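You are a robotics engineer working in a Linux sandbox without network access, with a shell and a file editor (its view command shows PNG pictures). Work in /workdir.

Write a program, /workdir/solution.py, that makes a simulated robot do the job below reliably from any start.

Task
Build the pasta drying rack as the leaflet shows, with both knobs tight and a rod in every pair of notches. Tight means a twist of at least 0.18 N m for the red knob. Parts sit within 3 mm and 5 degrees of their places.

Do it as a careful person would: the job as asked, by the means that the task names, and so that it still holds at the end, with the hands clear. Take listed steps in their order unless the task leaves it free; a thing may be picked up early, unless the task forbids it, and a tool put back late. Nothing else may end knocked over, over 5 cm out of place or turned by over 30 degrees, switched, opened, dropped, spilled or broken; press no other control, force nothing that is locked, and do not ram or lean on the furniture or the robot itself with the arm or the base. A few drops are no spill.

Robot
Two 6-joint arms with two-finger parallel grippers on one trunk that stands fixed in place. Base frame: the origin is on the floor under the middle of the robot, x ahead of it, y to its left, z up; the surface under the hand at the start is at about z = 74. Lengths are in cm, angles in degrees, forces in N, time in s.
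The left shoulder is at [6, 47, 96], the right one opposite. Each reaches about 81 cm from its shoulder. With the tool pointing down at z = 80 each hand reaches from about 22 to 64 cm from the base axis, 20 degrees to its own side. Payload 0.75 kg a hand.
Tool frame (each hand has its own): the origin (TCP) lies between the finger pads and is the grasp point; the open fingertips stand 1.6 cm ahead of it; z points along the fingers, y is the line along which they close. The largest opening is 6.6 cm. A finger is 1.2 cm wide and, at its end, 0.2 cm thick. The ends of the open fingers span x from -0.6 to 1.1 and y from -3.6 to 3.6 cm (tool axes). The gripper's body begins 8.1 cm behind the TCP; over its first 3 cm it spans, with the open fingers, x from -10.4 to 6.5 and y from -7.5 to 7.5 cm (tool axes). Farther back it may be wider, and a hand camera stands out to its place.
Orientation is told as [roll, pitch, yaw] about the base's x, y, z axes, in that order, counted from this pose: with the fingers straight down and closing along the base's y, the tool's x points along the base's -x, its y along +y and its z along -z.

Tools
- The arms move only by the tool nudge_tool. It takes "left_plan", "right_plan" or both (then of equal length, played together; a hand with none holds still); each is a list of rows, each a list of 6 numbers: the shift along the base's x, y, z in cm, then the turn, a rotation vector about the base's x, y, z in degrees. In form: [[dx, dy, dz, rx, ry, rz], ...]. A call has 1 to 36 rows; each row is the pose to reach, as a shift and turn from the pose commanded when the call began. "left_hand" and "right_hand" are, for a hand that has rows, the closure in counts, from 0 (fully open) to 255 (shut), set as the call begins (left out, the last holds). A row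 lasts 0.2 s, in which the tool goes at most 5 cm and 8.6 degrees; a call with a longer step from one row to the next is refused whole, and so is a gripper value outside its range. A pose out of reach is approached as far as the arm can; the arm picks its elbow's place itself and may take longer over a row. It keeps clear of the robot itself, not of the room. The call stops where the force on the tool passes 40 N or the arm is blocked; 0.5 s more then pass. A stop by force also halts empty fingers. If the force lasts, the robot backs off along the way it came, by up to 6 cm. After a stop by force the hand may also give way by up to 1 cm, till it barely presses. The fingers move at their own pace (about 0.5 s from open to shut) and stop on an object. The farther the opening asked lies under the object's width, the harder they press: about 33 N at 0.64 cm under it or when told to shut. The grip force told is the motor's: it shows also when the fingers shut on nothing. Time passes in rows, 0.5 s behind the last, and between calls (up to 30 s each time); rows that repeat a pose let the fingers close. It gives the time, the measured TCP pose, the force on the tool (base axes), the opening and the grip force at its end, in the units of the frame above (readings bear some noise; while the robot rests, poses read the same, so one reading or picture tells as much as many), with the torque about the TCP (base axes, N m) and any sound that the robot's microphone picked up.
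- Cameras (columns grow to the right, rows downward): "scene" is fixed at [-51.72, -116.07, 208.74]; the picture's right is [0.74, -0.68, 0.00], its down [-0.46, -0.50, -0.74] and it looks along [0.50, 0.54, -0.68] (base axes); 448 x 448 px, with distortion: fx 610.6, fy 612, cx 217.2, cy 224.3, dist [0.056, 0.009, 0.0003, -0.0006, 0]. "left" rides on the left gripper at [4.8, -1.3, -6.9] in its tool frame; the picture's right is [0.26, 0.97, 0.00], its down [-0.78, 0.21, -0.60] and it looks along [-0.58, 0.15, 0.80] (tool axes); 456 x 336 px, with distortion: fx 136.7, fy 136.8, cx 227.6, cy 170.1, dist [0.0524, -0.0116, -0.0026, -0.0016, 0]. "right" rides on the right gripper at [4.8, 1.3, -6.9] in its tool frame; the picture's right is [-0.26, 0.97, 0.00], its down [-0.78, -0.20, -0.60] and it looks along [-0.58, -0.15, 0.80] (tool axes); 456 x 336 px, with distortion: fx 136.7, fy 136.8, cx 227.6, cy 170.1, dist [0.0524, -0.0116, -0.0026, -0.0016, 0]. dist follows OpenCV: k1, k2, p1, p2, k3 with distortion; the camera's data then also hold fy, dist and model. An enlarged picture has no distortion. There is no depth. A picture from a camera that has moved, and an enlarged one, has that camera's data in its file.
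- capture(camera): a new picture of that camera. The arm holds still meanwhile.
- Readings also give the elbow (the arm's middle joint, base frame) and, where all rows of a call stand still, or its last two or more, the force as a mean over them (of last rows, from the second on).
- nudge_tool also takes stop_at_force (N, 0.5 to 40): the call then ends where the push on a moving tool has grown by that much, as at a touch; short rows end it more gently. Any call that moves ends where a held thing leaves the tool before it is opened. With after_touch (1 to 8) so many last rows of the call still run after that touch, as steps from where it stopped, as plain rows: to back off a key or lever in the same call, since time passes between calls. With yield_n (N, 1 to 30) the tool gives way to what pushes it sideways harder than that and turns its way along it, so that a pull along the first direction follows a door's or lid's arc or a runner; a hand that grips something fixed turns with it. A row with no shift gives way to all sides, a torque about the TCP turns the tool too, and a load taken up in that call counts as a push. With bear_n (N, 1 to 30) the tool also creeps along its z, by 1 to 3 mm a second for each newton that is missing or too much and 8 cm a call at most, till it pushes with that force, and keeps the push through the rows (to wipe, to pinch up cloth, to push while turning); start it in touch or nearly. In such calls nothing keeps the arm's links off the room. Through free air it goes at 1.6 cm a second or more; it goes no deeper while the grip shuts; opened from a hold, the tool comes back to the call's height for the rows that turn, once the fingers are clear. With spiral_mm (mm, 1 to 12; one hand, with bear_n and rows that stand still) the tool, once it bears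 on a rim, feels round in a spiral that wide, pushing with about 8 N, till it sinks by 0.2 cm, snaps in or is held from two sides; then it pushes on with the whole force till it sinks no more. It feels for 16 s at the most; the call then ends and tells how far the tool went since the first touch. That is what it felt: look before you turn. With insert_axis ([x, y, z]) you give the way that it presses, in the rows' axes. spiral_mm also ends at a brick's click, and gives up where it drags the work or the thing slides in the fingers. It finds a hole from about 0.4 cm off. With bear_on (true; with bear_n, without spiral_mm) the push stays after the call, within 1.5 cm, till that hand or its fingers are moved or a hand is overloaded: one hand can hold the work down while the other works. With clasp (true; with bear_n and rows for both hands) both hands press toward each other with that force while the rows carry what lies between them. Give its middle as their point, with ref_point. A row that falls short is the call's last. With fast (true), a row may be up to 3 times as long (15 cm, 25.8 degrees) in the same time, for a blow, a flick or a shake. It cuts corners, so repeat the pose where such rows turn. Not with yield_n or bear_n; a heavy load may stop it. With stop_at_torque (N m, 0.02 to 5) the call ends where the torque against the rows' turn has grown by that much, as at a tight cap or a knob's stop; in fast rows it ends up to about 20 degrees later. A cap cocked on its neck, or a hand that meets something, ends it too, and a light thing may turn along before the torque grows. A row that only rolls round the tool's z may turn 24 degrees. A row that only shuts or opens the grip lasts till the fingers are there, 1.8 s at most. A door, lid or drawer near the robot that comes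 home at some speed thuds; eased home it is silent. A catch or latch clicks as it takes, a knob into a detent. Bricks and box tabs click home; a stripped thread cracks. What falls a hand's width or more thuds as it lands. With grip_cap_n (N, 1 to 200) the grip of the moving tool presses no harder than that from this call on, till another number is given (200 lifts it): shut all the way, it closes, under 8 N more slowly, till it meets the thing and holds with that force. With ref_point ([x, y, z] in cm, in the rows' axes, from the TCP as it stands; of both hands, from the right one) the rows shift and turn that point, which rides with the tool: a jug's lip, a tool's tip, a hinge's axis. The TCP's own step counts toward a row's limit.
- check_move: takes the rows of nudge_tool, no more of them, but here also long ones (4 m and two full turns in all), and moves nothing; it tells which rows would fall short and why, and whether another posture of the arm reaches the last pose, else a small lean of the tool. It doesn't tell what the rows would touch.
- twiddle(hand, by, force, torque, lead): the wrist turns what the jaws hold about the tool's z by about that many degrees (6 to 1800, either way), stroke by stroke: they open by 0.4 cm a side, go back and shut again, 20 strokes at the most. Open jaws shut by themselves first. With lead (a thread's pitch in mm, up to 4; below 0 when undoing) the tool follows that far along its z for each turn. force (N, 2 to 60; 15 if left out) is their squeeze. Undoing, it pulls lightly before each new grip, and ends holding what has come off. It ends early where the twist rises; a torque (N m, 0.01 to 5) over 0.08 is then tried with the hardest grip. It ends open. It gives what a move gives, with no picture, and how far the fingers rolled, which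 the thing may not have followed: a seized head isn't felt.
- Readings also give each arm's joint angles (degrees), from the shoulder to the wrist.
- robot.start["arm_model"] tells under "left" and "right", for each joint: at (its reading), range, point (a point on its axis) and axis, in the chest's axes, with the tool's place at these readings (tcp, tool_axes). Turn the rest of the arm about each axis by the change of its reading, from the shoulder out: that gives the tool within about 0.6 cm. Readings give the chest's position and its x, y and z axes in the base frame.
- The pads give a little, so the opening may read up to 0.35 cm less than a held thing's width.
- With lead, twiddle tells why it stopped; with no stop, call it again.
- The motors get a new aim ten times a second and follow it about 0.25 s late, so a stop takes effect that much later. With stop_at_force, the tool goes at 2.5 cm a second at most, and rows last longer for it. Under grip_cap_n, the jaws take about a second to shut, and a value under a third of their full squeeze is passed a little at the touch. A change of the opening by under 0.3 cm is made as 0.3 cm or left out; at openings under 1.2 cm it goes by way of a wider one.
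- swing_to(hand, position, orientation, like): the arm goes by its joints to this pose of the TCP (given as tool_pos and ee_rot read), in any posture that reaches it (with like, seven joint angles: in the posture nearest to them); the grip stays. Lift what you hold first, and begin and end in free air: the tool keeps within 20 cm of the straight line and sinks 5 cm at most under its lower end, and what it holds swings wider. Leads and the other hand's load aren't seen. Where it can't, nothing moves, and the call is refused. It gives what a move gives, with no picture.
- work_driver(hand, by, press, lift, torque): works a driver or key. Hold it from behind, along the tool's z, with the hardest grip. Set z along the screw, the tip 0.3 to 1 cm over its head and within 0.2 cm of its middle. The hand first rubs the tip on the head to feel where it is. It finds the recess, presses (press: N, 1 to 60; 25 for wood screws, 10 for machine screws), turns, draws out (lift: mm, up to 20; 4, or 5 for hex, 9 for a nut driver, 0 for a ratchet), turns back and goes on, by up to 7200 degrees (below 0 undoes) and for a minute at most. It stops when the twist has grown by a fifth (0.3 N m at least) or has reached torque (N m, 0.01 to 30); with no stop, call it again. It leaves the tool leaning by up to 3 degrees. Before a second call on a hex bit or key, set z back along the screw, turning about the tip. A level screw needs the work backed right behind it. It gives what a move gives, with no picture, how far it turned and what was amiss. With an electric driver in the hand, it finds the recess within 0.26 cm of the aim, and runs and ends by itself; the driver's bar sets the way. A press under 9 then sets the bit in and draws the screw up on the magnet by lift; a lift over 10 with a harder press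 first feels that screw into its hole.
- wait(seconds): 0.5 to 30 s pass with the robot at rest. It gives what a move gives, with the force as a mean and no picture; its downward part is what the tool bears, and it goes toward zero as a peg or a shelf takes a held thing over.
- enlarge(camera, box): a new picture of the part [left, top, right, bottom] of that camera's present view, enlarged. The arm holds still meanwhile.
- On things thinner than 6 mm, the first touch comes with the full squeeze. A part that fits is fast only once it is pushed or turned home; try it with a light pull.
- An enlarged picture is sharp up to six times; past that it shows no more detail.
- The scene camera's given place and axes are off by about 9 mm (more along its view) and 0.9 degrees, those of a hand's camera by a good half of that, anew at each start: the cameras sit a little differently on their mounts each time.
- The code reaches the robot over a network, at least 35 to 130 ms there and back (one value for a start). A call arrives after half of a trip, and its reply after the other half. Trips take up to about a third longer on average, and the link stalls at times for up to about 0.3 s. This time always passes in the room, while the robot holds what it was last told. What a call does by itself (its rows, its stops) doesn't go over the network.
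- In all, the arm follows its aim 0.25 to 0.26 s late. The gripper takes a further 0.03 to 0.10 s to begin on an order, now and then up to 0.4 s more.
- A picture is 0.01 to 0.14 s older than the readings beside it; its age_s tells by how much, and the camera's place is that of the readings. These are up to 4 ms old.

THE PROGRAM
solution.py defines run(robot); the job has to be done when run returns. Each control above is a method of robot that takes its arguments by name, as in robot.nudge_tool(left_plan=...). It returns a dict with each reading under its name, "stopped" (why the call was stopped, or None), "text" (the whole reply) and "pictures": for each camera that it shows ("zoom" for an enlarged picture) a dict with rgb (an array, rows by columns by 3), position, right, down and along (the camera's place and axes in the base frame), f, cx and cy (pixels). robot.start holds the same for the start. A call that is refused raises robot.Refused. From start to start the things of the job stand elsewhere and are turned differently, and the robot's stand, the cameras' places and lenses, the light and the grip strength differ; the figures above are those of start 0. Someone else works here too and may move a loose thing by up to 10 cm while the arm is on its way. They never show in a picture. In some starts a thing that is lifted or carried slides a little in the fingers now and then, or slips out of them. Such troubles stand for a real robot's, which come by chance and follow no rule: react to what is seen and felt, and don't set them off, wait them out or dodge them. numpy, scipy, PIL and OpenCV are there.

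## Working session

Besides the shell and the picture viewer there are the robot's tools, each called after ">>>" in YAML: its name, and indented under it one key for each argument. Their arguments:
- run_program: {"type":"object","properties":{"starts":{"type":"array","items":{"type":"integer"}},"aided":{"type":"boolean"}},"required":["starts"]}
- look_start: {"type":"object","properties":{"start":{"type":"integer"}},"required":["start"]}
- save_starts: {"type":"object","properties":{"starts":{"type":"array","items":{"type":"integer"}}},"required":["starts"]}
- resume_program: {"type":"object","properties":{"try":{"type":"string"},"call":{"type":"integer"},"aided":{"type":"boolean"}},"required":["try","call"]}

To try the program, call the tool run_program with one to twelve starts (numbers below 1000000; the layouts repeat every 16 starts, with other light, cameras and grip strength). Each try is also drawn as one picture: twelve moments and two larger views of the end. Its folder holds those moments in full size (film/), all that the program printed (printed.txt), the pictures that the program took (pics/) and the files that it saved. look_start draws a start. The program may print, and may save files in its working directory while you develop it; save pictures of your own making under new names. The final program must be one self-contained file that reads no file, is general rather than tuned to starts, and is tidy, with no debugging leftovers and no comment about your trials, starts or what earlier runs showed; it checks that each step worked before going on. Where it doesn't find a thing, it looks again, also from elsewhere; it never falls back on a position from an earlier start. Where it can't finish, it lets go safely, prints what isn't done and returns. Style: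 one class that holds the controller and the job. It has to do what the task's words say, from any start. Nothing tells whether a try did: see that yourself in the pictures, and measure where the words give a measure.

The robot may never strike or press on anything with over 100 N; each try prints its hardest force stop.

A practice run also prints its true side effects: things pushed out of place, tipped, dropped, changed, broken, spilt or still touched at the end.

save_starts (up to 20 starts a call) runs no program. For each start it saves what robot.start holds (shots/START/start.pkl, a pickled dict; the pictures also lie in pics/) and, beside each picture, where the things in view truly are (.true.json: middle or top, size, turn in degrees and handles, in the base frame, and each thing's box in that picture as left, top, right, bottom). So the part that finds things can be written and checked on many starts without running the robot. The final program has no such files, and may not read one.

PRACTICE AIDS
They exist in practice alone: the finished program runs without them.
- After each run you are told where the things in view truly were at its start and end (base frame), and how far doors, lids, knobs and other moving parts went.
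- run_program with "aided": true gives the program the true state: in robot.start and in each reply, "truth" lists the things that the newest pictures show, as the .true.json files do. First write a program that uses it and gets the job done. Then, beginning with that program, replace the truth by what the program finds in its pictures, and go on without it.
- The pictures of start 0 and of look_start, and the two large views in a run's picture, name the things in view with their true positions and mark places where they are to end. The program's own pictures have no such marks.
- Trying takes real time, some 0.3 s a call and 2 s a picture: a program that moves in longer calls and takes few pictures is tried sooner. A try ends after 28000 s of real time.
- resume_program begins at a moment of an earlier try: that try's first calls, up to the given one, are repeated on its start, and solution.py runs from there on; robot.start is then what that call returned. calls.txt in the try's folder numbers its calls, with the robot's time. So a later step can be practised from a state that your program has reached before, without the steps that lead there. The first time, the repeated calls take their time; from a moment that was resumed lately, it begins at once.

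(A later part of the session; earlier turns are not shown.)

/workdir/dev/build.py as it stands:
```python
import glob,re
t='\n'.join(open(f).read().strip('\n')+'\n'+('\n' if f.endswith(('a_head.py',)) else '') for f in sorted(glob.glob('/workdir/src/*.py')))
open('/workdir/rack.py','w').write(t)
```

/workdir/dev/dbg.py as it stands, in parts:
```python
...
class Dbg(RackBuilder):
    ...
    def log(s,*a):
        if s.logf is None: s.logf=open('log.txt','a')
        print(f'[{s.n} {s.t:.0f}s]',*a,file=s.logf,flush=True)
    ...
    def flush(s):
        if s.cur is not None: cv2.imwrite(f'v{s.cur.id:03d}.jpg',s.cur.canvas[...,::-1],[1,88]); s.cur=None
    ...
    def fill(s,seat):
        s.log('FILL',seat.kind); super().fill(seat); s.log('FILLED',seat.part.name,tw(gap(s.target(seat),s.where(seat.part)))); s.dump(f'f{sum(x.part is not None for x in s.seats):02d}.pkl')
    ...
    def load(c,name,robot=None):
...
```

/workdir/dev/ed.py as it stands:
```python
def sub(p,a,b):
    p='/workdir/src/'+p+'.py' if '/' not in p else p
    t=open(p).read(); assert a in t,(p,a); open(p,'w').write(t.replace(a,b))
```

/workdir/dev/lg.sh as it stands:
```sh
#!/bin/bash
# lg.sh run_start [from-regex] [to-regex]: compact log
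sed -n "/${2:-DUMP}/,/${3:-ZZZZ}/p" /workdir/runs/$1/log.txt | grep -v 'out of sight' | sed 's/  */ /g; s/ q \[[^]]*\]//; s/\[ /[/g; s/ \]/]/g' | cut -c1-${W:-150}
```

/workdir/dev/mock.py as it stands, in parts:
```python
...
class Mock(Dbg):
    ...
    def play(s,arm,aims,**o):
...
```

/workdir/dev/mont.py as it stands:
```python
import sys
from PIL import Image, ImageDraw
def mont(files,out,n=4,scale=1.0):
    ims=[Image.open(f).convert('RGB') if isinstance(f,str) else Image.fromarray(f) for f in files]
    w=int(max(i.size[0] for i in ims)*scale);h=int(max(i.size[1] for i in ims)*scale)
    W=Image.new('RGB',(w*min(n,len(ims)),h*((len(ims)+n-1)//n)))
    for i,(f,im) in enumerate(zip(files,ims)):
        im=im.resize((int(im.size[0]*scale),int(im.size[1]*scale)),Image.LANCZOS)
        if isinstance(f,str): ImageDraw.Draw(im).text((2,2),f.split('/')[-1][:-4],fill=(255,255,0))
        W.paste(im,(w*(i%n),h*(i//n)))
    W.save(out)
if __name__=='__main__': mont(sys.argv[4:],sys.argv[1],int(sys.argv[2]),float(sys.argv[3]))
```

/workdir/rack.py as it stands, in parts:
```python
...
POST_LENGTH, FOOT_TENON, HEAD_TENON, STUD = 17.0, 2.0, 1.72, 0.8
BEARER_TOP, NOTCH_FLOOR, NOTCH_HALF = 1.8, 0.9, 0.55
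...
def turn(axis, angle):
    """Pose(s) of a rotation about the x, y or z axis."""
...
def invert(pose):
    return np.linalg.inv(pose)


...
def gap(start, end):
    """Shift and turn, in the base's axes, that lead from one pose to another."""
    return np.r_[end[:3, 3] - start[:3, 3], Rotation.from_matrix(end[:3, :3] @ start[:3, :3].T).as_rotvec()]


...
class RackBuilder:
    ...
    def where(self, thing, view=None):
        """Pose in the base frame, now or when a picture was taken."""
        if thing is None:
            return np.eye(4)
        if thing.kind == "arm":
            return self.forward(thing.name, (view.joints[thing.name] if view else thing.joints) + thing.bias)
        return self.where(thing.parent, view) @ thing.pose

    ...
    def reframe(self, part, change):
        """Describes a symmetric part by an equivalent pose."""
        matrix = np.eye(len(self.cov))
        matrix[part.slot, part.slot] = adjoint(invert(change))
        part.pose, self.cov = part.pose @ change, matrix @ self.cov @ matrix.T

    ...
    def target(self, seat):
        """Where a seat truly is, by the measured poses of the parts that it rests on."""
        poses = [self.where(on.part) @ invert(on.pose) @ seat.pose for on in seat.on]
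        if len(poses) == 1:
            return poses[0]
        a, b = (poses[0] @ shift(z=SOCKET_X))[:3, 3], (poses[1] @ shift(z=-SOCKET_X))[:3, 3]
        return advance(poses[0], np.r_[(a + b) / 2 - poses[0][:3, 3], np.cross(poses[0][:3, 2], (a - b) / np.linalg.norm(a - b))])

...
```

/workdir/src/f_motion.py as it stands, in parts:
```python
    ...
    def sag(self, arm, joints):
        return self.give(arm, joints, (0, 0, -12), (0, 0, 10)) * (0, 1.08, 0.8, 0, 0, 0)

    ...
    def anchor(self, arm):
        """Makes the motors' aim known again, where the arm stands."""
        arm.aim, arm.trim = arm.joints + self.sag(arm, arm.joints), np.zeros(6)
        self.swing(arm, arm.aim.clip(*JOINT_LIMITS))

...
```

```bash
cd /workdir; sed -n '278,292p' runs/023_start15/calls.txt | cut -c1-330;  grep -A40 '^\[282' runs/023_start15/log.txt | grep drive | cut -c1-220 | head -5; W=170 dev/lg.sh 023_start15 '^\[329 ' | grep -v '^.\{5,14\} v [0-9]* \(base\|tray\|upright\)' | head -90
```

```text
278 367.1 s nudge_tool
279 368.0 s nudge_tool
280 368.8 s nudge_tool
281 369.9 s nudge_tool
282 373.8 s nudge_tool
283 374.8 s nudge_tool
284 376.6 s nudge_tool
285 376.8 s enlarge
286 378.1 s nudge_tool
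287 379.2 s nudge_tool
288 380.2 s nudge_tool
289 381.2 s nudge_tool
290 382.3 s nudge_tool
291 383.3 s nudge_tool
292 384.4 s nudge_tool
[286 378s]  drive right 1 1.5s  at [36.65 -5.73 98.02] miss [ 0.05  0.01 -0.65  0.57 -1.97 -0.02] q [ 0.44 -1.43  3.68 -1.23 -3.9   0.41] F [3.1, 3.5, -2.5] o 4.06
[287 379s]  drive right 1 1.1s  at [36.95 -5.63 98.49] miss [-0.26 -0.1  -1.12 -0.51  0.2  -0.08] q [ 0.22 -0.13  2.37 -0.14 -1.71  0.29] F [9.7, 11.5, 1.7] o 4.06
[288 380s]  drive right 1 1.0s  at [36.74 -5.51 98.73] miss [-0.05 -0.22 -1.37 -0.73  0.74 -0.07] q [-0.16  0.4   1.92  0.16 -1.29 -0.1 ] F [9.4, 12.4, 2.5] o 4.06
[305 407s]  drive right 2 1.8s  at [36.65 -5.72 98.21] miss [ 0.05  0.03 -0.89 -0.23  0.11 -0.21] q [-0.01  0.37  1.06 -0.05 -1.19  0.19] F [-5.8, -8.9, -2.7] o 4.0
[306 408s]  drive right 1 1.1s  at [36.69 -5.77 97.93] miss [ 0.01  0.07 -0.61  0.13 -0.26  0.16] q [ 0.09 -0.06  1.27 -0.13 -1.47 -0.08] F [-6.5, -7.6, -2.1] o 4.0
[329 437s] drive right 3 1.7s at [27.25 -44.29 79.67] miss [0.66 0.14 -0.21 0.19 -1.86 -0.51] F [0.5, 0.4, 3.0] o 4.96
[330 437s] drive right 1 0.8s at [27.12 -44.33 79.6] miss [0.79 0.17 0.06 0.4 -2.07 -0.47] F [1.9, 0.1, 2.1] o 4.96
[330 437s] settled False [0.84 0.2 -0.15 0.23 -2.03 -0.46]
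[331 437s] v 77 knob 1 OK q=0.83/0.50 n=69 d [0.01 -0.02 0. 0.04 0.04 -0.]
[332 439s] drive right 3 1.6s at [27.01 -44.31 76.19] miss [0.93 0.14 -0.23 0.14 -2.19 -0.16] F [1.9, -1.1, 3.4] o 4.96
[333 440s] drive right 1 1.0s at [27.22 -44.27 76.09] miss [0.71 0.1 -0.13 0.3 -2.13 -0.9] F [-4.0, -0.8, 2.8] o 4.96
[333 440s] settled False [0.77 0.11 -0.14 0.3 -2.13 -0.9]
[334 442s] gripped 2.77
[335 443s] drive right 5 1.4s at [26.93 -44.2 82.3] miss [0.51 -0.01 -0.23 0.12 -1.53 -0.99] F [0.0, 0.3, -6.9] o 2.77
[336 443s] v 78 knob 1 OK q=0.68/0.47 n=66 d [0.17 -0.09 0.06 1.18 0.49 -0.07]
[337 447s] drive right 31 3.6s at [47.67 -25.53 100.4] miss [-0.47 -0.6 1. 1.81 -1.22 -0.08] F [-9.2, -5.2, -3.0] o 2.77
[338 448s] drive right 2 1.0s at [49.52 -25.07 100.43] miss [-0.12 0.14 -1.03 -0.03 -0.1 -0.08] F [-9.1, -4.4, -3.1] o 2.77
[339 448s] v 79 knob 1 OK q=0.68/0.49 n=59 d [-0.03 0.03 -0.05 0.34 0.13 -0.02]
[339 448s] v 79 bearer 2 OK q=0.86/0.59 n=66 d [0.07 -0.05 0.07 0.08 -0.32 -0.71]
[340 450s] drive right 3 1.9s at [47.14 -26.24 100.01] miss [0.05 0.06 -0.92 0.18 0.34 -0.09] F [10.5, 4.5, 2.1] o 2.77
[341 450s] drive right 1 1.0s at [47.04 -26.26 99.7] miss [0.14 0.08 -0.61 -0.18 -0.07 0.25] F [-0.9, -0.3, 1.5] o 2.77
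[341 450s] settled False [0.14 0.08 -0.61 -0.18 -0.07 0.25]
[342 450s] v 80 knob 1 OK q=0.70/0.50 n=61 d [0.01 0. -0. 0.08 -0.19 0.]
[342 450s] v 80 bearer 2 OK q=0.85/0.50 n=44 d [0.01 0. 0.06 0.07 -0.1 -0.08]
[343 452s] drive right 1 1.5s at [47.09 -26.3 98.91] miss [0.11 0.12 -0.24 0.17 -0.45 0.02] F [0.1, -0.3, 2.5] o 2.77
[344 453s] drive right 1 0.8s at [47.09 -26.31 98.87] miss [0.11 0.12 -0.2 0.23 -0.44 0.] F [0.0, 1.1, 2.5] o 2.77
[345 454s] drive right 1 0.9s at [47. -26.32 98.77] miss [0.21 0.13 0.1 0.37 -0.73 0.03] F [-5.5, -3.7, -1.5] o 2.77
[346 454s] drive right 1 0.8s at [46.96 -26.33 98.7] miss [0.25 0.14 0.07 0.5 -0.86 0.03] F [-7.3, -2.6, -2.1] o 2.77
[347 455s] drive right 1 0.9s at [46.96 -26.32 98.71] miss [0.26 0.13 -0.02 0.4 -0.72 0.02] F [-7.8, -4.2, -2.2] o 2.77
[347 455s] settled False [0.28 0.15 -0.02 0.38 -1.07 0.02]
[348 457s] drive right 1 1.2s at [46.86 -26.3 98.35] miss [0.1 -0.02 -0.53 -0.04 -0.23 -0.11] F [0.5, 0.5, 2.1] o 2.77
[349 458s] rolled True 66 twist 0.04 o 2.77 z 98.23
[350 459s] drive right 1 1.0s at [47.13 -25.51 99.26] miss [0.19 0.09 -0.34 -0.91 -0.9 -0.06] F [-8.6, -4.9, -2.9] o 2.77
[351 459s] v 81 knob 1 OK q=0.74/0.50 n=63 d [0.01 -0.01 0.03 -0.02 -0.23 0.01]
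[351 459s] THREAD False [-0.23 -0.06 1.73 0.73 1.08 0.06]
[352 461s] drive right 2 1.5s at [46.93 -25.45 101.33] miss [0.2 -0.05 -0.26 0.28 -0.59 -0.26] F [0.6, 0.7, -4.2] o 2.77
[353 462s] drive right 3 1.3s at [48.91 -27.16 99.79] miss [0.32 0.12 -0.29 0.09 -0.83 -0.17] F [-4.3, -1.3, -0.2] o 2.77
[354 462s] v 82 knob 1 OK q=0.73/0.50 n=63 d [-0. -0.02 0.03 -0.1 0.09 0.01]
[354 462s] v 82 bearer 2 OK q=0.77/0.58 n=130 d [0.02 -0.02 -0. 0.03 0.04 -0.04]
[355 464s] drive right 2 1.7s at [47.34 -25.56 99.42] miss [-0.05 0.11 -0.3 0.28 -0.25 -0.2] F [10.1, 3.9, 1.0] o 2.77
[355 464s] settled True [-0.04 0.12 -0.3 0.28 -0.25 -0.2]
[356 464s] v 83 knob 1 OK q=0.75/0.50 n=61 d [0.01 -0.01 0.02 0.05 -0.22 0.]
[356 464s] v 83 bearer 2 OK q=0.85/0.54 n=89 d [0. -0.01 -0.02 -0.09 -0. 0.07]
[357 465s] drive right 1 1.4s at [47.26 -25.35 99.23] miss [0.03 -0.11 -0.56 0.21 -0.35 -0.17] F [10.2, 4.7, 1.5] o 2.77
[358 466s] drive right 1 1.1s at [47.27 -25.42 99.34] miss [0.02 -0.04 -0.67 -0.03 -0.08 -0.25] F [10.1, 5.3, 1.7] o 2.77
[359 467s] drive right 1 0.8s at [47.31 -25.45 99.29] miss [-0.01 -0.01 -0.62 -0.06 -0.09 -0.1] F [-0.7, -0.7, 2.0] o 2.77
[360 468s] drive right 1 0.9s at [47.35 -25.55 99.3] miss [-0.06 0.09 -0.63 -0.08 -0.03 0.05] F [-1.1, 1.6, 1.8] o 2.77
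[361 469s] drive right 1 0.8s at [47.33 -25.54 99.1] miss [-0.04 0.08 -0.43 0.26 -0.21 -0.21] F [-3.2, -2.4, -0.5] o 2.77
[361 469s] settled False [-0.04 0.09 -0.43 0.26 -0.21 -0.21]
[362 470s] drive right 1 1.3s at [47.27 -25.49 98.59] miss [0.07 -0.05 -0.77 0. 0.02 -0.08] F [0.0, 0.5, 3.2] o 2.77
[363 471s] rolled True 135 twist -0.01 o 2.77 z 98.25
[364 472s] drive right 1 1.1s at [47.76 -25.17 99.59] miss [0.28 -0.12 -0.68 -0.6 0.67 -0.42] F [-3.2, -1.7, -0.7] o 2.77
[365 472s] v 84 knob 1 OK q=0.71/0.50 n=61 d [-0.01 0.02 0.05 0.41 -0.15 0.01]
[365 472s] THREAD False [-0.25 0.11 2.09 -0.04 -0.72 0.43]
[366 474s] drive right 2 1.3s at [47.87 -25.18 101.26] miss [-0.12 0.01 0.14 0.02 0.21 -0.42] F [1.6, 1.4, -3.6] o 2.77
[367 475s] drive right 3 1.3s at [47.17 -27.61 99.45] miss [0.07 -0.05 0.01 -0. 0.01 -0.42] F [10.4, 4.2, 1.1] o 2.77
[368 475s] v 85 knob 1 OK q=0.69/0.50 n=63 d [-0.04 -0.02 0.06 -0.06 0.11 0.02]
[368 475s] v 85 bearer 2 OK q=0.87/0.51 n=60 d [0.04 -0.01 -0. -0.03 -0.02 0.07]
[369 476s] drive right 2 1.7s at [48.02 -25.33 99.13] miss [-0.01 0.04 -0.03 -0.18 0.1 -0.29] F [-7.8, -4.1, -2.6] o 2.77
[369 476s] settled True [-0.02 0.04 -0.03 -0.18 0.1 -0.29]
[370 476s] v 86 knob 1 OK q=0.70/0.50 n=62 d [0.01 0.02 0.02 0.38 -0.39 0.01]
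[370 476s] v 86 bearer 2 OK q=0.81/0.52 n=70 d [0.04 -0.01 0.04 0.01 0.12 0.]
[371 478s] drive right 1 1.3s at [48.03 -25.17 98.64] miss [-0.07 -0.12 0.02 0.01 -0.12 -0.35] F [10.0, 5.2, 0.3] o 2.77
[372 479s] drive right 1 0.9s at [47.87 -25.28 98.63] miss [0.1 0. 0. -0.08 -0.07 -0.46] F [6.5, 4.0, -0.5] o 2.77
[373 480s] drive right 1 0.9s at [47.87 -25.36 98.66] miss [0.1 0.08 -0.02 0.22 -0.19 -0.48] F [-0.4, -0.4, -3.0] o 2.77
[374 481s] drive right 1 1.0s at [47.89 -25.32 98.68] miss [0.07 0.04 -0.03 0.14 -0.18 -0.48] F [3.6, 1.3, -1.2] o 2.77
[375 482s] drive right 1 1.0s at [48.12 -25.19 98.7] miss [-0.16 -0.08 -0.02 -0.29 0.48 -0.45] F [10.0, 3.7, 1.1] o 2.77
[375 482s] settled False [-0.18 -0.09 -0.04 -0.04 0.43 -0.45]
[376 483s] drive right 1 1.3s at [48.22 -25.08 98.1] miss [-0.11 -0.12 -0.29 -0.22 0.51 -0.44] F [4.7, 3.0, 8.6] o 2.74
[377 484s] REPLY nudge_tool ['right hand out of reach, approached as far as the arm can: row 3 (row 3: joint 6 at its end (1 is at the shoulder); short by 0.1 cm and 10.0
[378 485s] PLAYFAIL from [26.53 22.65 75.21 2.75 79.7 135.77] at [25.98 21.88 74.67 3.41 80.01 172.13] to [26.53 22.65 75.21 2.75 79.7 204.77]
[378 485s] rolled False 172 twist -0.01 o 2.69 z 98.04
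[379 486s] drive right 1 1.1s at [48.19 -25.49 98.94] miss [0.11 -0.09 -0.03 -0.19 -0.01 0.03] F [-9.2, -3.6, -2.5] o 2.69
[380 486s] v 87 knob 1 OK q=0.70/0.47 n=59 d [0.29 0.06 0.27 1.24 -7.84 0.05]
[380 486s] THREAD False [-0.38 -0.11 1.66 -4.84 6.56 0.04]
[381 488s] drive right 2 1.4s at [48.29 -25.51 100.95] miss [-0.1 0.03 -0.21 0.22 0.04 0.03] F [-1.1, -0.1, -3.1] o 2.69
[382 489s] drive right 3 1.6s at [46.41 -26.95 98.81] miss [-0.12 0.06 0.17 0.23 0.09 -0.07] F [8.7, 4.3, 0.3] o 2.69
[383 489s] v 88 knob 1 OK q=0.79/0.50 n=58 d [0.04 -0. 0.01 0.03 -0.9 0.]
[383 489s] v 88 bearer 2 OK q=0.87/0.52 n=50 d [-0.02 0.01 -0. 0.03 -0.11 0.18]
[384 491s] drive right 2 1.7s at [48.05 -25.51 98.95] miss [0.31 -0.01 0.08 -0.33 -0.49 0.11] F [-6.6, -3.7, -1.8] o 2.69
[385 492s] drive right 1 0.9s at [48.42 -25.51 98.95] miss [-0.09 -0.03 0.04 0.24 0.11 0.11] F [-6.8, -3.8, -1.8] o 2.69
[385 492s] settled True [-0.08 -0.01 0.09 0.02 0.45 0.11]
[386 492s] v 89 knob 1 OK q=0.76/0.50 n=55 d [0. 0. 0.01 0.02 -0.22 0.]
[386 492s] v 89 bearer 2 OK q=0.87/0.54 n=112 d [0.01 -0.01 -0.02 0.01 0.02 -0.08]
[387 493s] drive right 1 1.2s at [48.39 -25.41 98.45] miss [-0.05 -0.09 0.12 -0.01 0.4 -0.25] F [3.1, 0.8, 2.3] o 2.69
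[388 494s] drive right 1 0.9s at [48.18 -25.47 98.39] miss [0.16 -0.03 0.05 0.04 -0.41 -0.33] F [-1.6, -0.5, 0.9] o 2.69
[389 495s] drive right 1 0.8s at [48.43 -25.46 98.44] miss [-0.09 -0.03 -0.03 -0.15 0.19 0.08] F [1.0, 1.2, 2.0] o 2.69
[390 496s] drive right 1 0.9s at [48.19 -25.57 98.32] miss [0.15 0.07 0.1 0.19 -0.38 0.07] F [-1.1, -1.1, -0.8] o 2.69
[391 496s] drive right 1 0.8s at [48.45 -25.52 98.66] miss [-0.1 0.02 -0.09 0.08 0.31 0.04] F [-6.8, -2.7, -2.2] o 2.69
[391 496s] settled False [-0.11 0.02 -0.08 0.08 0.31 0.04]
[392 498s] drive right 1 1.2s at [48.64 -25.46 98.14] miss [-0.19 -0.06 -0.42 -0.43 0.64 -0.12] F [1.3, 0.4, 6.0] o 2.69
[393 498s] REPLY nudge_tool ['right hand out of reach, approached as far as the arm can: row 1 (row 1: joint 6 at its end (1 is at the shoulder); short by 0.1 cm and 12.0
[394 499s] PLAYFAIL from [24.98 15.72 84.37 4.92 67.04 170.84] at [24.89 15.87 84.42 5.21 67.05 171.93] to [24.98 15.72 84.37 4.92 67.04 239.84]
[394 499s] rolled False 172 twist -0.01 o 2.69 z 98.15
[395 500s] drive right 1 1.0s at [48.3 -25.66 98.7] miss [0.06 0.14 0.13 -0.11 0. 0.1] F [0.9, 0.7, -5.2] o 2.69
```

```bash
cd /workdir/dev; cat > /tmp/e.py <<'E'
from ed import sub
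sub('f_motion','''            if reply["stopped"]:
                arm.aim = arm.joints
                return False
            if "out of reach" in reply["text"]:
''','''            if reply["stopped"] or "out of reach" in reply["text"]:
''')
sub('f_motion','''        arm.aim, arm.trim = arm.joints + self.sag(arm, arm.joints), np.zeros(6)
''','''        arm.aim, arm.lag, arm.trim = arm.joints + self.sag(arm, arm.joints), np.zeros(6), np.zeros(6)
''')
sub('f_motion','''        aims, before = [], arm.joints
''','''        aims, before, arm.lag = [], arm.joints, np.zeros(6)
''')
sub('f_motion','np.abs(joints - before) > 0.0005','np.abs(joints - before) > 0.0003')
sub('f_motion','''    def roll(self, arm, degrees, pace, **options):
        """Turns the last joint to an angle, by `pace` degrees a row."""
        rows = 1 + int(abs(np.degrees(arm.aim[5]) - degrees) / pace)
        return self.play(arm, list(np.linspace(arm.aim, np.r_[arm.aim[:5], np.radians(degrees)], rows + 1)[1:]), **options)
''','''    @staticmethod
    def resting(arm):
        """The present aim without the lead for stiction, under which the joints would creep on."""
        lag, arm.lag = arm.lag, np.zeros(6)
        return arm.aim - lag

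    def roll(self, arm, degrees, pace, **options):
        """Turns the last joint to an angle, by `pace` degrees a row."""
        aim, rows = self.resting(arm), 1 + int(abs(np.degrees(arm.aim[5]) - degrees) / pace)
        return self.play(arm, list(np.linspace(aim, np.r_[aim[:5], np.radians(degrees)], rows + 1)[1:]), **options)
''')
sub('f_motion','self.play(arm, [arm.aim], **{f"{arm.name}_hand"','self.play(arm, [self.resting(arm)], **{f"{arm.name}_hand"')
sub('k_job','''        self.reframe(knob, turn("z", gap(self.where(knob), self.target(seat))[5]))
        for _ in range(3):''','''        rolled = turn("z", gap(self.where(knob), self.target(seat))[5])
        self.reframe(knob, rolled)
        for _ in range(3):''')
sub('k_job','''> BEARER_TOP + STUD + 0.1:
            return False''','''> BEARER_TOP + STUD + 0.1:
            self.reframe(knob, invert(rolled))
            return False''')
E
python3 /tmp/e.py 2>&1 || PYTHONPATH=. python3 /tmp/e.py; grep -n "def resting" ../src/f_motion.py; python3 build.py; python3 mock.py 013_start15
cat > ../solution.py <<'E'
import sys; sys.path.insert(0,'/workdir/dev')
from dbg import *
def run(robot):
    st=os.getcwd().split('start')[-1]
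    b=Dbg.load(f'/workdir/runs/013_start{st}/f05.pkl',robot)
    try:
        for a in b.arms: b.anchor(a)
        for seat in b.seats[5:10]: b.fill(seat)
    except Exception: b.log(traceback.format_exc()); print('EXC')
    b.flush()
E
```

```text
Traceback (most recent call last):
  File "/tmp/e.py", line 1, in <module>
    from ed import sub
ModuleNotFoundError: No module named 'ed'
144:    def resting(arm):
013_start15 ok cpu 12s sim 516s calls 481 pics 148 grasps 26 lays 2 slides 1
```

>>> resume_program:
  try: "013_start15"
  call: 202

```text
start 15: the program ran to its end; ended at 415 s after 111 calls; force stops 0; side effects: rack knob0 is still touched; picture: runs/024_start15/film.png
truly, at the start (base frame, cm): rack base middle [47.7, -10.3, 75.5], turned -49.0 degrees; flour tray middle [46.6, -49.5, 74.9], turned -147.0 degrees; square upright middle [38.4, -29.8, 75.3], turned -86.0 degrees; notched bearer middle [25.7, -4.0, 74.9], turned -87.0 degrees; square upright middle [39.1, -36.0, 75.3], turned -87.0 degrees; notched bearer middle [30.8, -11.0, 74.9], turned -90.0 degrees; drying rod middle [45.3, 46.9, 74.7], turned 148.0 degrees; drying rod middle [41.2, 29.3, 75.6], turned 8.0 degrees; drying rod middle [41.7, 26.1, 75.6], turned 8.0 degrees; drying rod middle [42.1, 23.0, 75.6], turned 8.0 degrees; drying rod middle [42.6, 19.8, 75.6], turned 8.0 degrees; drying rod middle [43.1, 16.6, 75.6], turned 8.0 degrees; drying rod middle [43.5, 13.5, 75.6], turned 8.0 degrees; drying rod middle [44.0, 10.3, 75.6], turned 8.0 degrees; red knob middle [28.0, -43.9, 75.1], turned 127.0 degrees; red knob middle [29.4, -51.7, 75.1], turned 135.0 degrees
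truly, at the end (base frame, cm): rack base middle [42.4, -15.6, 75.5], turned -62.0 degrees; flour tray middle [42.4, -15.6, 77.5], turned 119.0 degrees; square upright middle [36.9, -5.4, 85.4], turned -62.0 degrees; notched bearer middle [50.0, -24.5, 96.5], turned -84.0 degrees; square upright middle [50.1, -24.5, 87.4], turned 7.0 degrees; notched bearer middle [36.9, -5.4, 94.5], turned -153.0 degrees; drying rod middle [45.3, 46.9, 74.7], turned 148.0 degrees; drying rod middle [41.2, 29.3, 75.6], turned 8.0 degrees; drying rod middle [41.7, 26.1, 75.6], turned 8.0 degrees; drying rod middle [42.1, 23.0, 75.6], turned 8.0 degrees; drying rod middle [42.6, 19.8, 75.6], turned 8.0 degrees; drying rod middle [43.1, 16.6, 75.6], turned 8.0 degrees; drying rod middle [43.5, 13.5, 75.6], turned 8.0 degrees; drying rod middle [44.0, 10.3, 75.6], turned 8.0 degrees; red knob middle [50.0, -24.5, 99.0], turned -173.0 degrees; red knob middle [36.9, -5.4, 96.5], turned -169.0 degrees
EXC
```

```bash
cd /workdir; W=170 dev/lg.sh 024_start15 FILL | grep -v '^.\{5,14\} v [0-9]* \(base\|tray\|upright\)' | grep -v 'v [0-9]* \(knob 2\|bearer 1\)' | sed -n '14,200p' | cut -c1-130; python3 dev/mont.py /tmp/m.png 3 1 $(ls runs/024_start15/v*.jpg | tail -6)
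```

```text
[216 267s] settled True [-0.1 0.11 0.29 0.42 -0.33 0.08]
[218 268s] drive right 1 1.3s at [36.7 -5.76 98.61] miss [0.02 0.08 0.07 0.1 0.13 0.01] F [1.1, 1.1, -2.1] o 2.86
[219 269s] drive right 1 0.8s at [36.77 -5.67 98.65] miss [-0.06 -0.02 -0.04 -0.12 0.17 0.05] F [4.8, 6.3, 0.3] o 2.86
[220 270s] drive right 1 0.8s at [36.64 -5.72 98.66] miss [0.07 0.02 -0.02 0.01 -0.21 0.03] F [0.7, 0.1, -1.9] o 2.86
[221 271s] drive right 1 0.9s at [36.68 -5.65 98.8] miss [0.03 -0.04 -0.14 -0.12 -0.07 0.03] F [-3.0, -5.3, -3.1] o 2.86
[222 272s] drive right 1 0.8s at [36.64 -5.65 98.48] miss [0.05 -0.04 0.05 -0.16 0.15 -0.] F [9.5, 11.9, 2.1] o 2.86
[222 272s] settled True [0.04 -0.05 0.05 -0.16 0.15 -0.]
[223 273s] drive right 1 1.1s at [36.65 -5.66 97.9] miss [-0.01 0.01 -0.22 -0.08 0.08 -0.03] F [3.6, 5.6, 1.8] o 2.86
[224 275s] rolled True 93 twist 0.03 o 2.86 z 97.86
[225 276s] drive right 1 1.2s at [36.78 -5.66 98.72] miss [-0.06 0.14 0.06 -0.08 0. 0.01] F [-6.0, -9.1, -5.1] o 2.86
[227 277s] drive right 1 1.5s at [36.59 -5.41 98.2] miss [0.14 -0.1 -0.38 0.04 -0.14 -0.11] F [5.1, 7.5, 0.8] o 2.86
[227 277s] THREAD True [-0.14 0.1 0.83 -0.04 0.14 0.11]
[228 279s] rolled True 159 twist 0.06 o 2.86 z 97.91
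[230 284s] rolled True -160 twist -0.04 o 4.06 z 97.8
[232 285s] drive right 1 1.5s at [36.61 -5.62 98.02] miss [0.1 -0.09 -0.08 0.19 0.26 -0.2] F [8.6, 12.3, 1.7] o 4.06
[232 285s] settled True [0.09 -0.09 -0.08 0.19 0.26 -0.2]
[233 286s] regrip 0.54
[234 290s] rolled True 159 twist 0.03 o 2.88 z 98.16
[236 295s] rolled True -160 twist 0.04 o 3.98 z 98.43
[238 296s] drive right 1 1.2s at [36.69 -5.73 97.98] miss [0. 0.04 -0.14 -0.01 -0.11 -0.08] F [2.2, 1.0, 2.5] o 3.98
[238 296s] settled True [0. 0.04 -0.14 -0.01 -0.11 -0.08]
[239 297s] regrip 0.47
[240 301s] rolled True 159 twist 0.03 o 2.86 z 98.1
[242 305s] rolled True -160 twist -0.01 o 3.98 z 98.05
[244 306s] drive right 1 1.3s at [36.81 -5.69 97.79] miss [-0.11 -0.03 -0.02 -0.26 0.15 -0.11] F [-2.9, -2.4, 1.3] o 3.98
[245 307s] drive right 1 0.8s at [36.65 -5.84 97.72] miss [0.06 0.11 0.07 0.41 -0.31 0.31] F [3.7, 4.8, 1.4] o 3.98
[246 308s] drive right 1 0.8s at [36.73 -5.7 97.74] miss [-0.02 -0.02 -0.03 -0.05 0.11 -0.3] F [-0.4, -0.5, -0.8] o 3.98
[246 308s] settled True [-0.03 -0.02 0.02 -0.12 -0.18 -0.3]
[247 309s] regrip 0.39
[248 313s] rolled True 160 twist 0.01 o 2.86 z 97.65
[250 318s] rolled True -160 twist 0.02 o 3.98 z 97.62
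[251 318s] settled True [-0.05 0.06 0.05 -0.04 -0.33 -0.]
[252 319s] regrip 0.3
[253 322s] rolled True 159 twist 0.03 o 2.88 z 97.88
[255 327s] rolled True -160 twist -0.03 o 3.98 z 97.86
[257 328s] drive right 1 1.3s at [36.88 -5.66 97.75] miss [-0.19 -0.04 -0.18 -0.22 0.21 0.56] F [8.2, 9.6, 2.4] o 3.98
[258 329s] drive right 1 0.8s at [36.65 -5.8 97.28] miss [0.05 0.11 0.29 0.14 0.13 -0.1] F [9.2, 11.8, 2.3] o 3.98
[259 330s] drive right 1 0.8s at [36.68 -5.67 97.8] miss [0.02 -0.02 -0.22 0.04 0.01 -0.11] F [-6.4, -9.1, -2.6] o 3.98
[259 330s] settled False [0.02 -0.02 -0.22 0.04 0.01 -0.11]
[260 331s] regrip 0.21
[262 341s] rolled True 160 twist 0.05 o 2.86 z 97.84
[264 345s] rolled True -160 twist 0.01 o 4.06 z 97.71
[266 346s] drive right 1 1.3s at [36.64 -5.71 97.36] miss [0.06 -0.02 0.14 0.09 -0.26 -0.31] F [8.4, 10.8, 1.5] o 4.06
[266 346s] settled True [0.06 -0.02 0.14 0.09 -0.26 -0.31]
[267 348s] regrip 0.14
[269 357s] rolled True 160 twist 0.08 o 2.88 z 97.55
[271 361s] rolled True -160 twist 0.03 o 3.98 z 97.41
[273 362s] drive right 1 1.3s at [36.79 -5.67 97.38] miss [-0.1 -0.06 0.03 -0.14 0.23 0.2] F [3.4, 5.4, 1.1] o 3.98
[274 363s] drive right 1 0.9s at [36.68 -5.71 97.33] miss [0.01 -0.02 0.04 -0.08 -0.03 0.21] F [5.9, 8.6, 1.3] o 3.98
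[274 363s] settled True [0.01 -0.02 0.07 -0.23 -0.15 0.21]
[275 364s] regrip 0.04
[276 368s] REPLY nudge_tool ['stopped in row 16 (right hand): the torque grew by the amount asked; the commanded pose is now the m
[277 369s] PLAYFAIL from [52.48 31.44 57.62 3.01 88.4 -159.81] at [52.51 32.66 58.22 2.91 88.23 -41.6] to [52.48 31.44 57.62 3.01 
[277 369s] rolled False -42 twist -0.0 o 2.86 z 97.36
[279 372s] rolled True -160 twist 0.0 o 4.06 z 97.43
[280 372s] settled True [0.06 -0.03 -0.07 -0.22 -0.2 0.]
[281 374s] regrip -0.0
[282 374s] rolled True -158 twist 0.07 o 2.86 z 97.43
[283 376s] rolled True -155 twist 0.23 o 2.86 z 97.39
[284 377s] rolled True -153 twist 0.27 o 2.86 z 97.4
[285 378s] rolled True -150 twist 0.32 o 2.86 z 97.41
[287 380s] drive right 4 1.4s at [36.56 -5.88 103.48] miss [0.01 0.07 -0.06 -0.03 0.17 -0.1] F [-7.8, -10.3, -4.3] o 3.95
[288 380s] FILLED knob 2 [-0.03 0.02 -0.03 0.35 -0.17 4.39]
[288 380s] DUMP f06.pkl call 288
[288 380s] FILL knob
[288 380s] GRASP right knob 1 11
[289 388s] drive right 47 8.3s at [28.2 -44.11 81.96] miss [-0.22 -0.01 -0. -0.13 -0.45 0.22] F [0.6, 0.0, 3.5] o 4.96
[289 388s] settled True [-0.21 -0.02 -0. -0.13 -0.45 0.22]
[290 388s] v 74 knob 1 OK q=0.82/0.50 n=63 d [-0.1 -0.03 -0.02 0.01 0.04 0.01]
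[291 390s] drive right 2 1.4s at [27.74 -44.17 79.31] miss [0.18 0.02 0.15 -0.17 0.07 0.04] F [1.7, -0.3, 3.3] o 4.96
[291 390s] settled True [0.18 0.02 0.15 -0.17 0.07 0.04]
[292 390s] v 75 knob 1 OK q=0.83/0.50 n=70 d [-0.01 -0.04 0. 0.01 0.03 -0.]
[293 391s] drive right 3 1.5s at [28.06 -44.19 76.03] miss [-0.15 0. -0.07 0.28 -0.06 0.08] F [-2.8, -1.5, 3.3] o 4.96
[293 391s] settled True [-0.15 0.01 -0.07 0.28 -0.06 0.08]
[294 393s] gripped 2.88
[295 394s] drive right 5 1.5s at [28.1 -44.11 82.29] miss [0.03 -0.02 -0.27 0. 0.36 -0.32] F [-0.7, 0.3, -6.1] o 2.88
[296 394s] v 76 knob 1 OK q=0.71/0.50 n=63 d [-0.03 0.05 0.07 1.42 0.76 0.02]
[297 398s] drive right 31 3.5s at [47.75 -25.43 100.81] miss [0.07 -0.39 0.55 -0.17 -0.21 -0.16] F [-7.8, -3.8, -3.1] o 2.88
[298 399s] drive right 2 1.1s at [50.06 -24.61 99.48] miss [-0.04 -0.02 -0.04 0.02 -0.14 -0.3] F [-8.9, -5.0, -2.9] o 2.88
[299 399s] v 77 knob 1 OK q=0.72/0.50 n=62 d [-0.03 0.03 -0.06 0.42 0.15 0.01]
[299 399s] v 77 bearer 2 OK q=0.87/0.61 n=79 d [0.05 -0.05 0.02 -0.14 -0.03 -0.11]
[300 401s] drive right 2 1.8s at [47.91 -25.96 99.01] miss [-0.06 0.13 0. 0.01 0.11 0.15] F [10.9, 4.9, 1.6] o 2.88
[300 401s] settled True [-0.06 0.13 0. 0.01 0.11 0.15]
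[301 401s] v 78 knob 1 OK q=0.72/0.50 n=55 d [-0. 0.01 -0.03 0.11 -0.2 0.]
[301 401s] v 78 bearer 2 OK q=0.85/0.58 n=114 d [0.03 -0.01 0.09 0.06 -0.19 -0.15]
[302 402s] drive right 1 1.2s at [48. -25.89 98.72] miss [-0.13 0.08 -0.1 -0.1 0.32 0.08] F [0.8, 1.3, 3.1] o 2.88
[303 403s] drive right 1 0.9s at [47.73 -25.85 98.73] miss [0.14 0.02 -0.01 0.05 -0.37 -0.02] F [-6.4, -2.7, -3.6] o 2.88
[304 404s] drive right 1 0.8s at [48.02 -25.86 98.9] miss [-0.14 0.03 -0.17 -0.3 0.16 0.04] F [-2.8, -1.3, -0.7] o 2.88
[305 404s] drive right 1 0.9s at [47.94 -26.04 98.46] miss [-0.07 0.22 0.16 0.17 -0.08 0.11] F [1.1, -0.9, 2.7] o 2.88
[306 405s] drive right 1 0.9s at [47.93 -25.88 98.38] miss [-0.04 0.04 0.08 0.13 0.16 -0.07] F [2.1, 0.7, 0.6] o 2.88
[306 405s] settled False [-0.05 0.05 0.24 -0.28 -0.08 -0.08]
[307 406s] drive right 1 1.2s at [47.99 -25.77 97.98] miss [-0.06 -0.11 -0.21 -0.19 0.37 0.03] F [-1.6, -0.2, 5.4] o 2.88
[308 408s] rolled True 66 twist 0.05 o 2.88 z 97.99
[309 409s] drive right 1 1.0s at [47.64 -25.58 98.84] miss [0.24 -0.36 0.03 -0.13 -0.38 -0.08] F [-7.6, -4.0, -5.5] o 2.88
[310 409s] v 79 knob 1 OK q=0.75/0.50 n=65 d [0.02 -0.04 0.01 -0.16 -0.34 -0.01]
[310 409s] THREAD False [-0.27 0.37 1.35 -0.65 0.83 -68.51]
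[311 411s] drive right 2 1.4s at [47.73 -25.55 100.41] miss [-0.08 -0.03 0.23 0.02 0.08 0.07] F [-0.4, 0.8, -5.1] o 2.88
[312 415s] drive right 9 4.4s at [50.04 -24.66 99.95] miss [0.05 0.02 -0.39 -0.07 0.15 0.04] F [-9.3, -3.9, -2.9] o 2.88
[313 415s] v 80 knob 1 OK q=0.63/0.49 n=64 d [-0.04 0.02 -0.03 0.36 -0.25 -0.]
[313 415s] v 80 bearer 2 BAD q=0.07/0.03 n=56 d [0. -0.01 -0.01 0.01 -0.03 0.01]
[313 415s] Traceback (most recent call last):
 File "solution.py", line 8, in run
 for seat in b.seats[5:10]: b.fill(seat)
 ~~~~~~^^^^^^
 File "/workdir/dev/dbg.py", line 54, in fill
 s.log('FILL',seat.kind); super().fill(seat); s.log('FILLED',seat.part.name,tw(gap(s.target(seat),s.where(seat.part)))); s.dump(f'
 ~~~~~~~~~~~~^^^^^^
 File "/workdir/rack.py", line 1680, in fill
 self.fit_part(seat)
 ~~~~~~~~~~~~~^^^^^^
 File "/workdir/rack.py", line 1604, in fit_part
 self.mislay(self.base, "is not where it was")
 ~~~~~~~~~~~^^^^^^^^^^^^^^^^^^^^^^^^^^^^^^^^^^
 File "/workdir/rack.py", line 1219, in mislay
 raise RuntimeError(f"{part.name} {reason}")
RuntimeError: base 1 is not where it was
```

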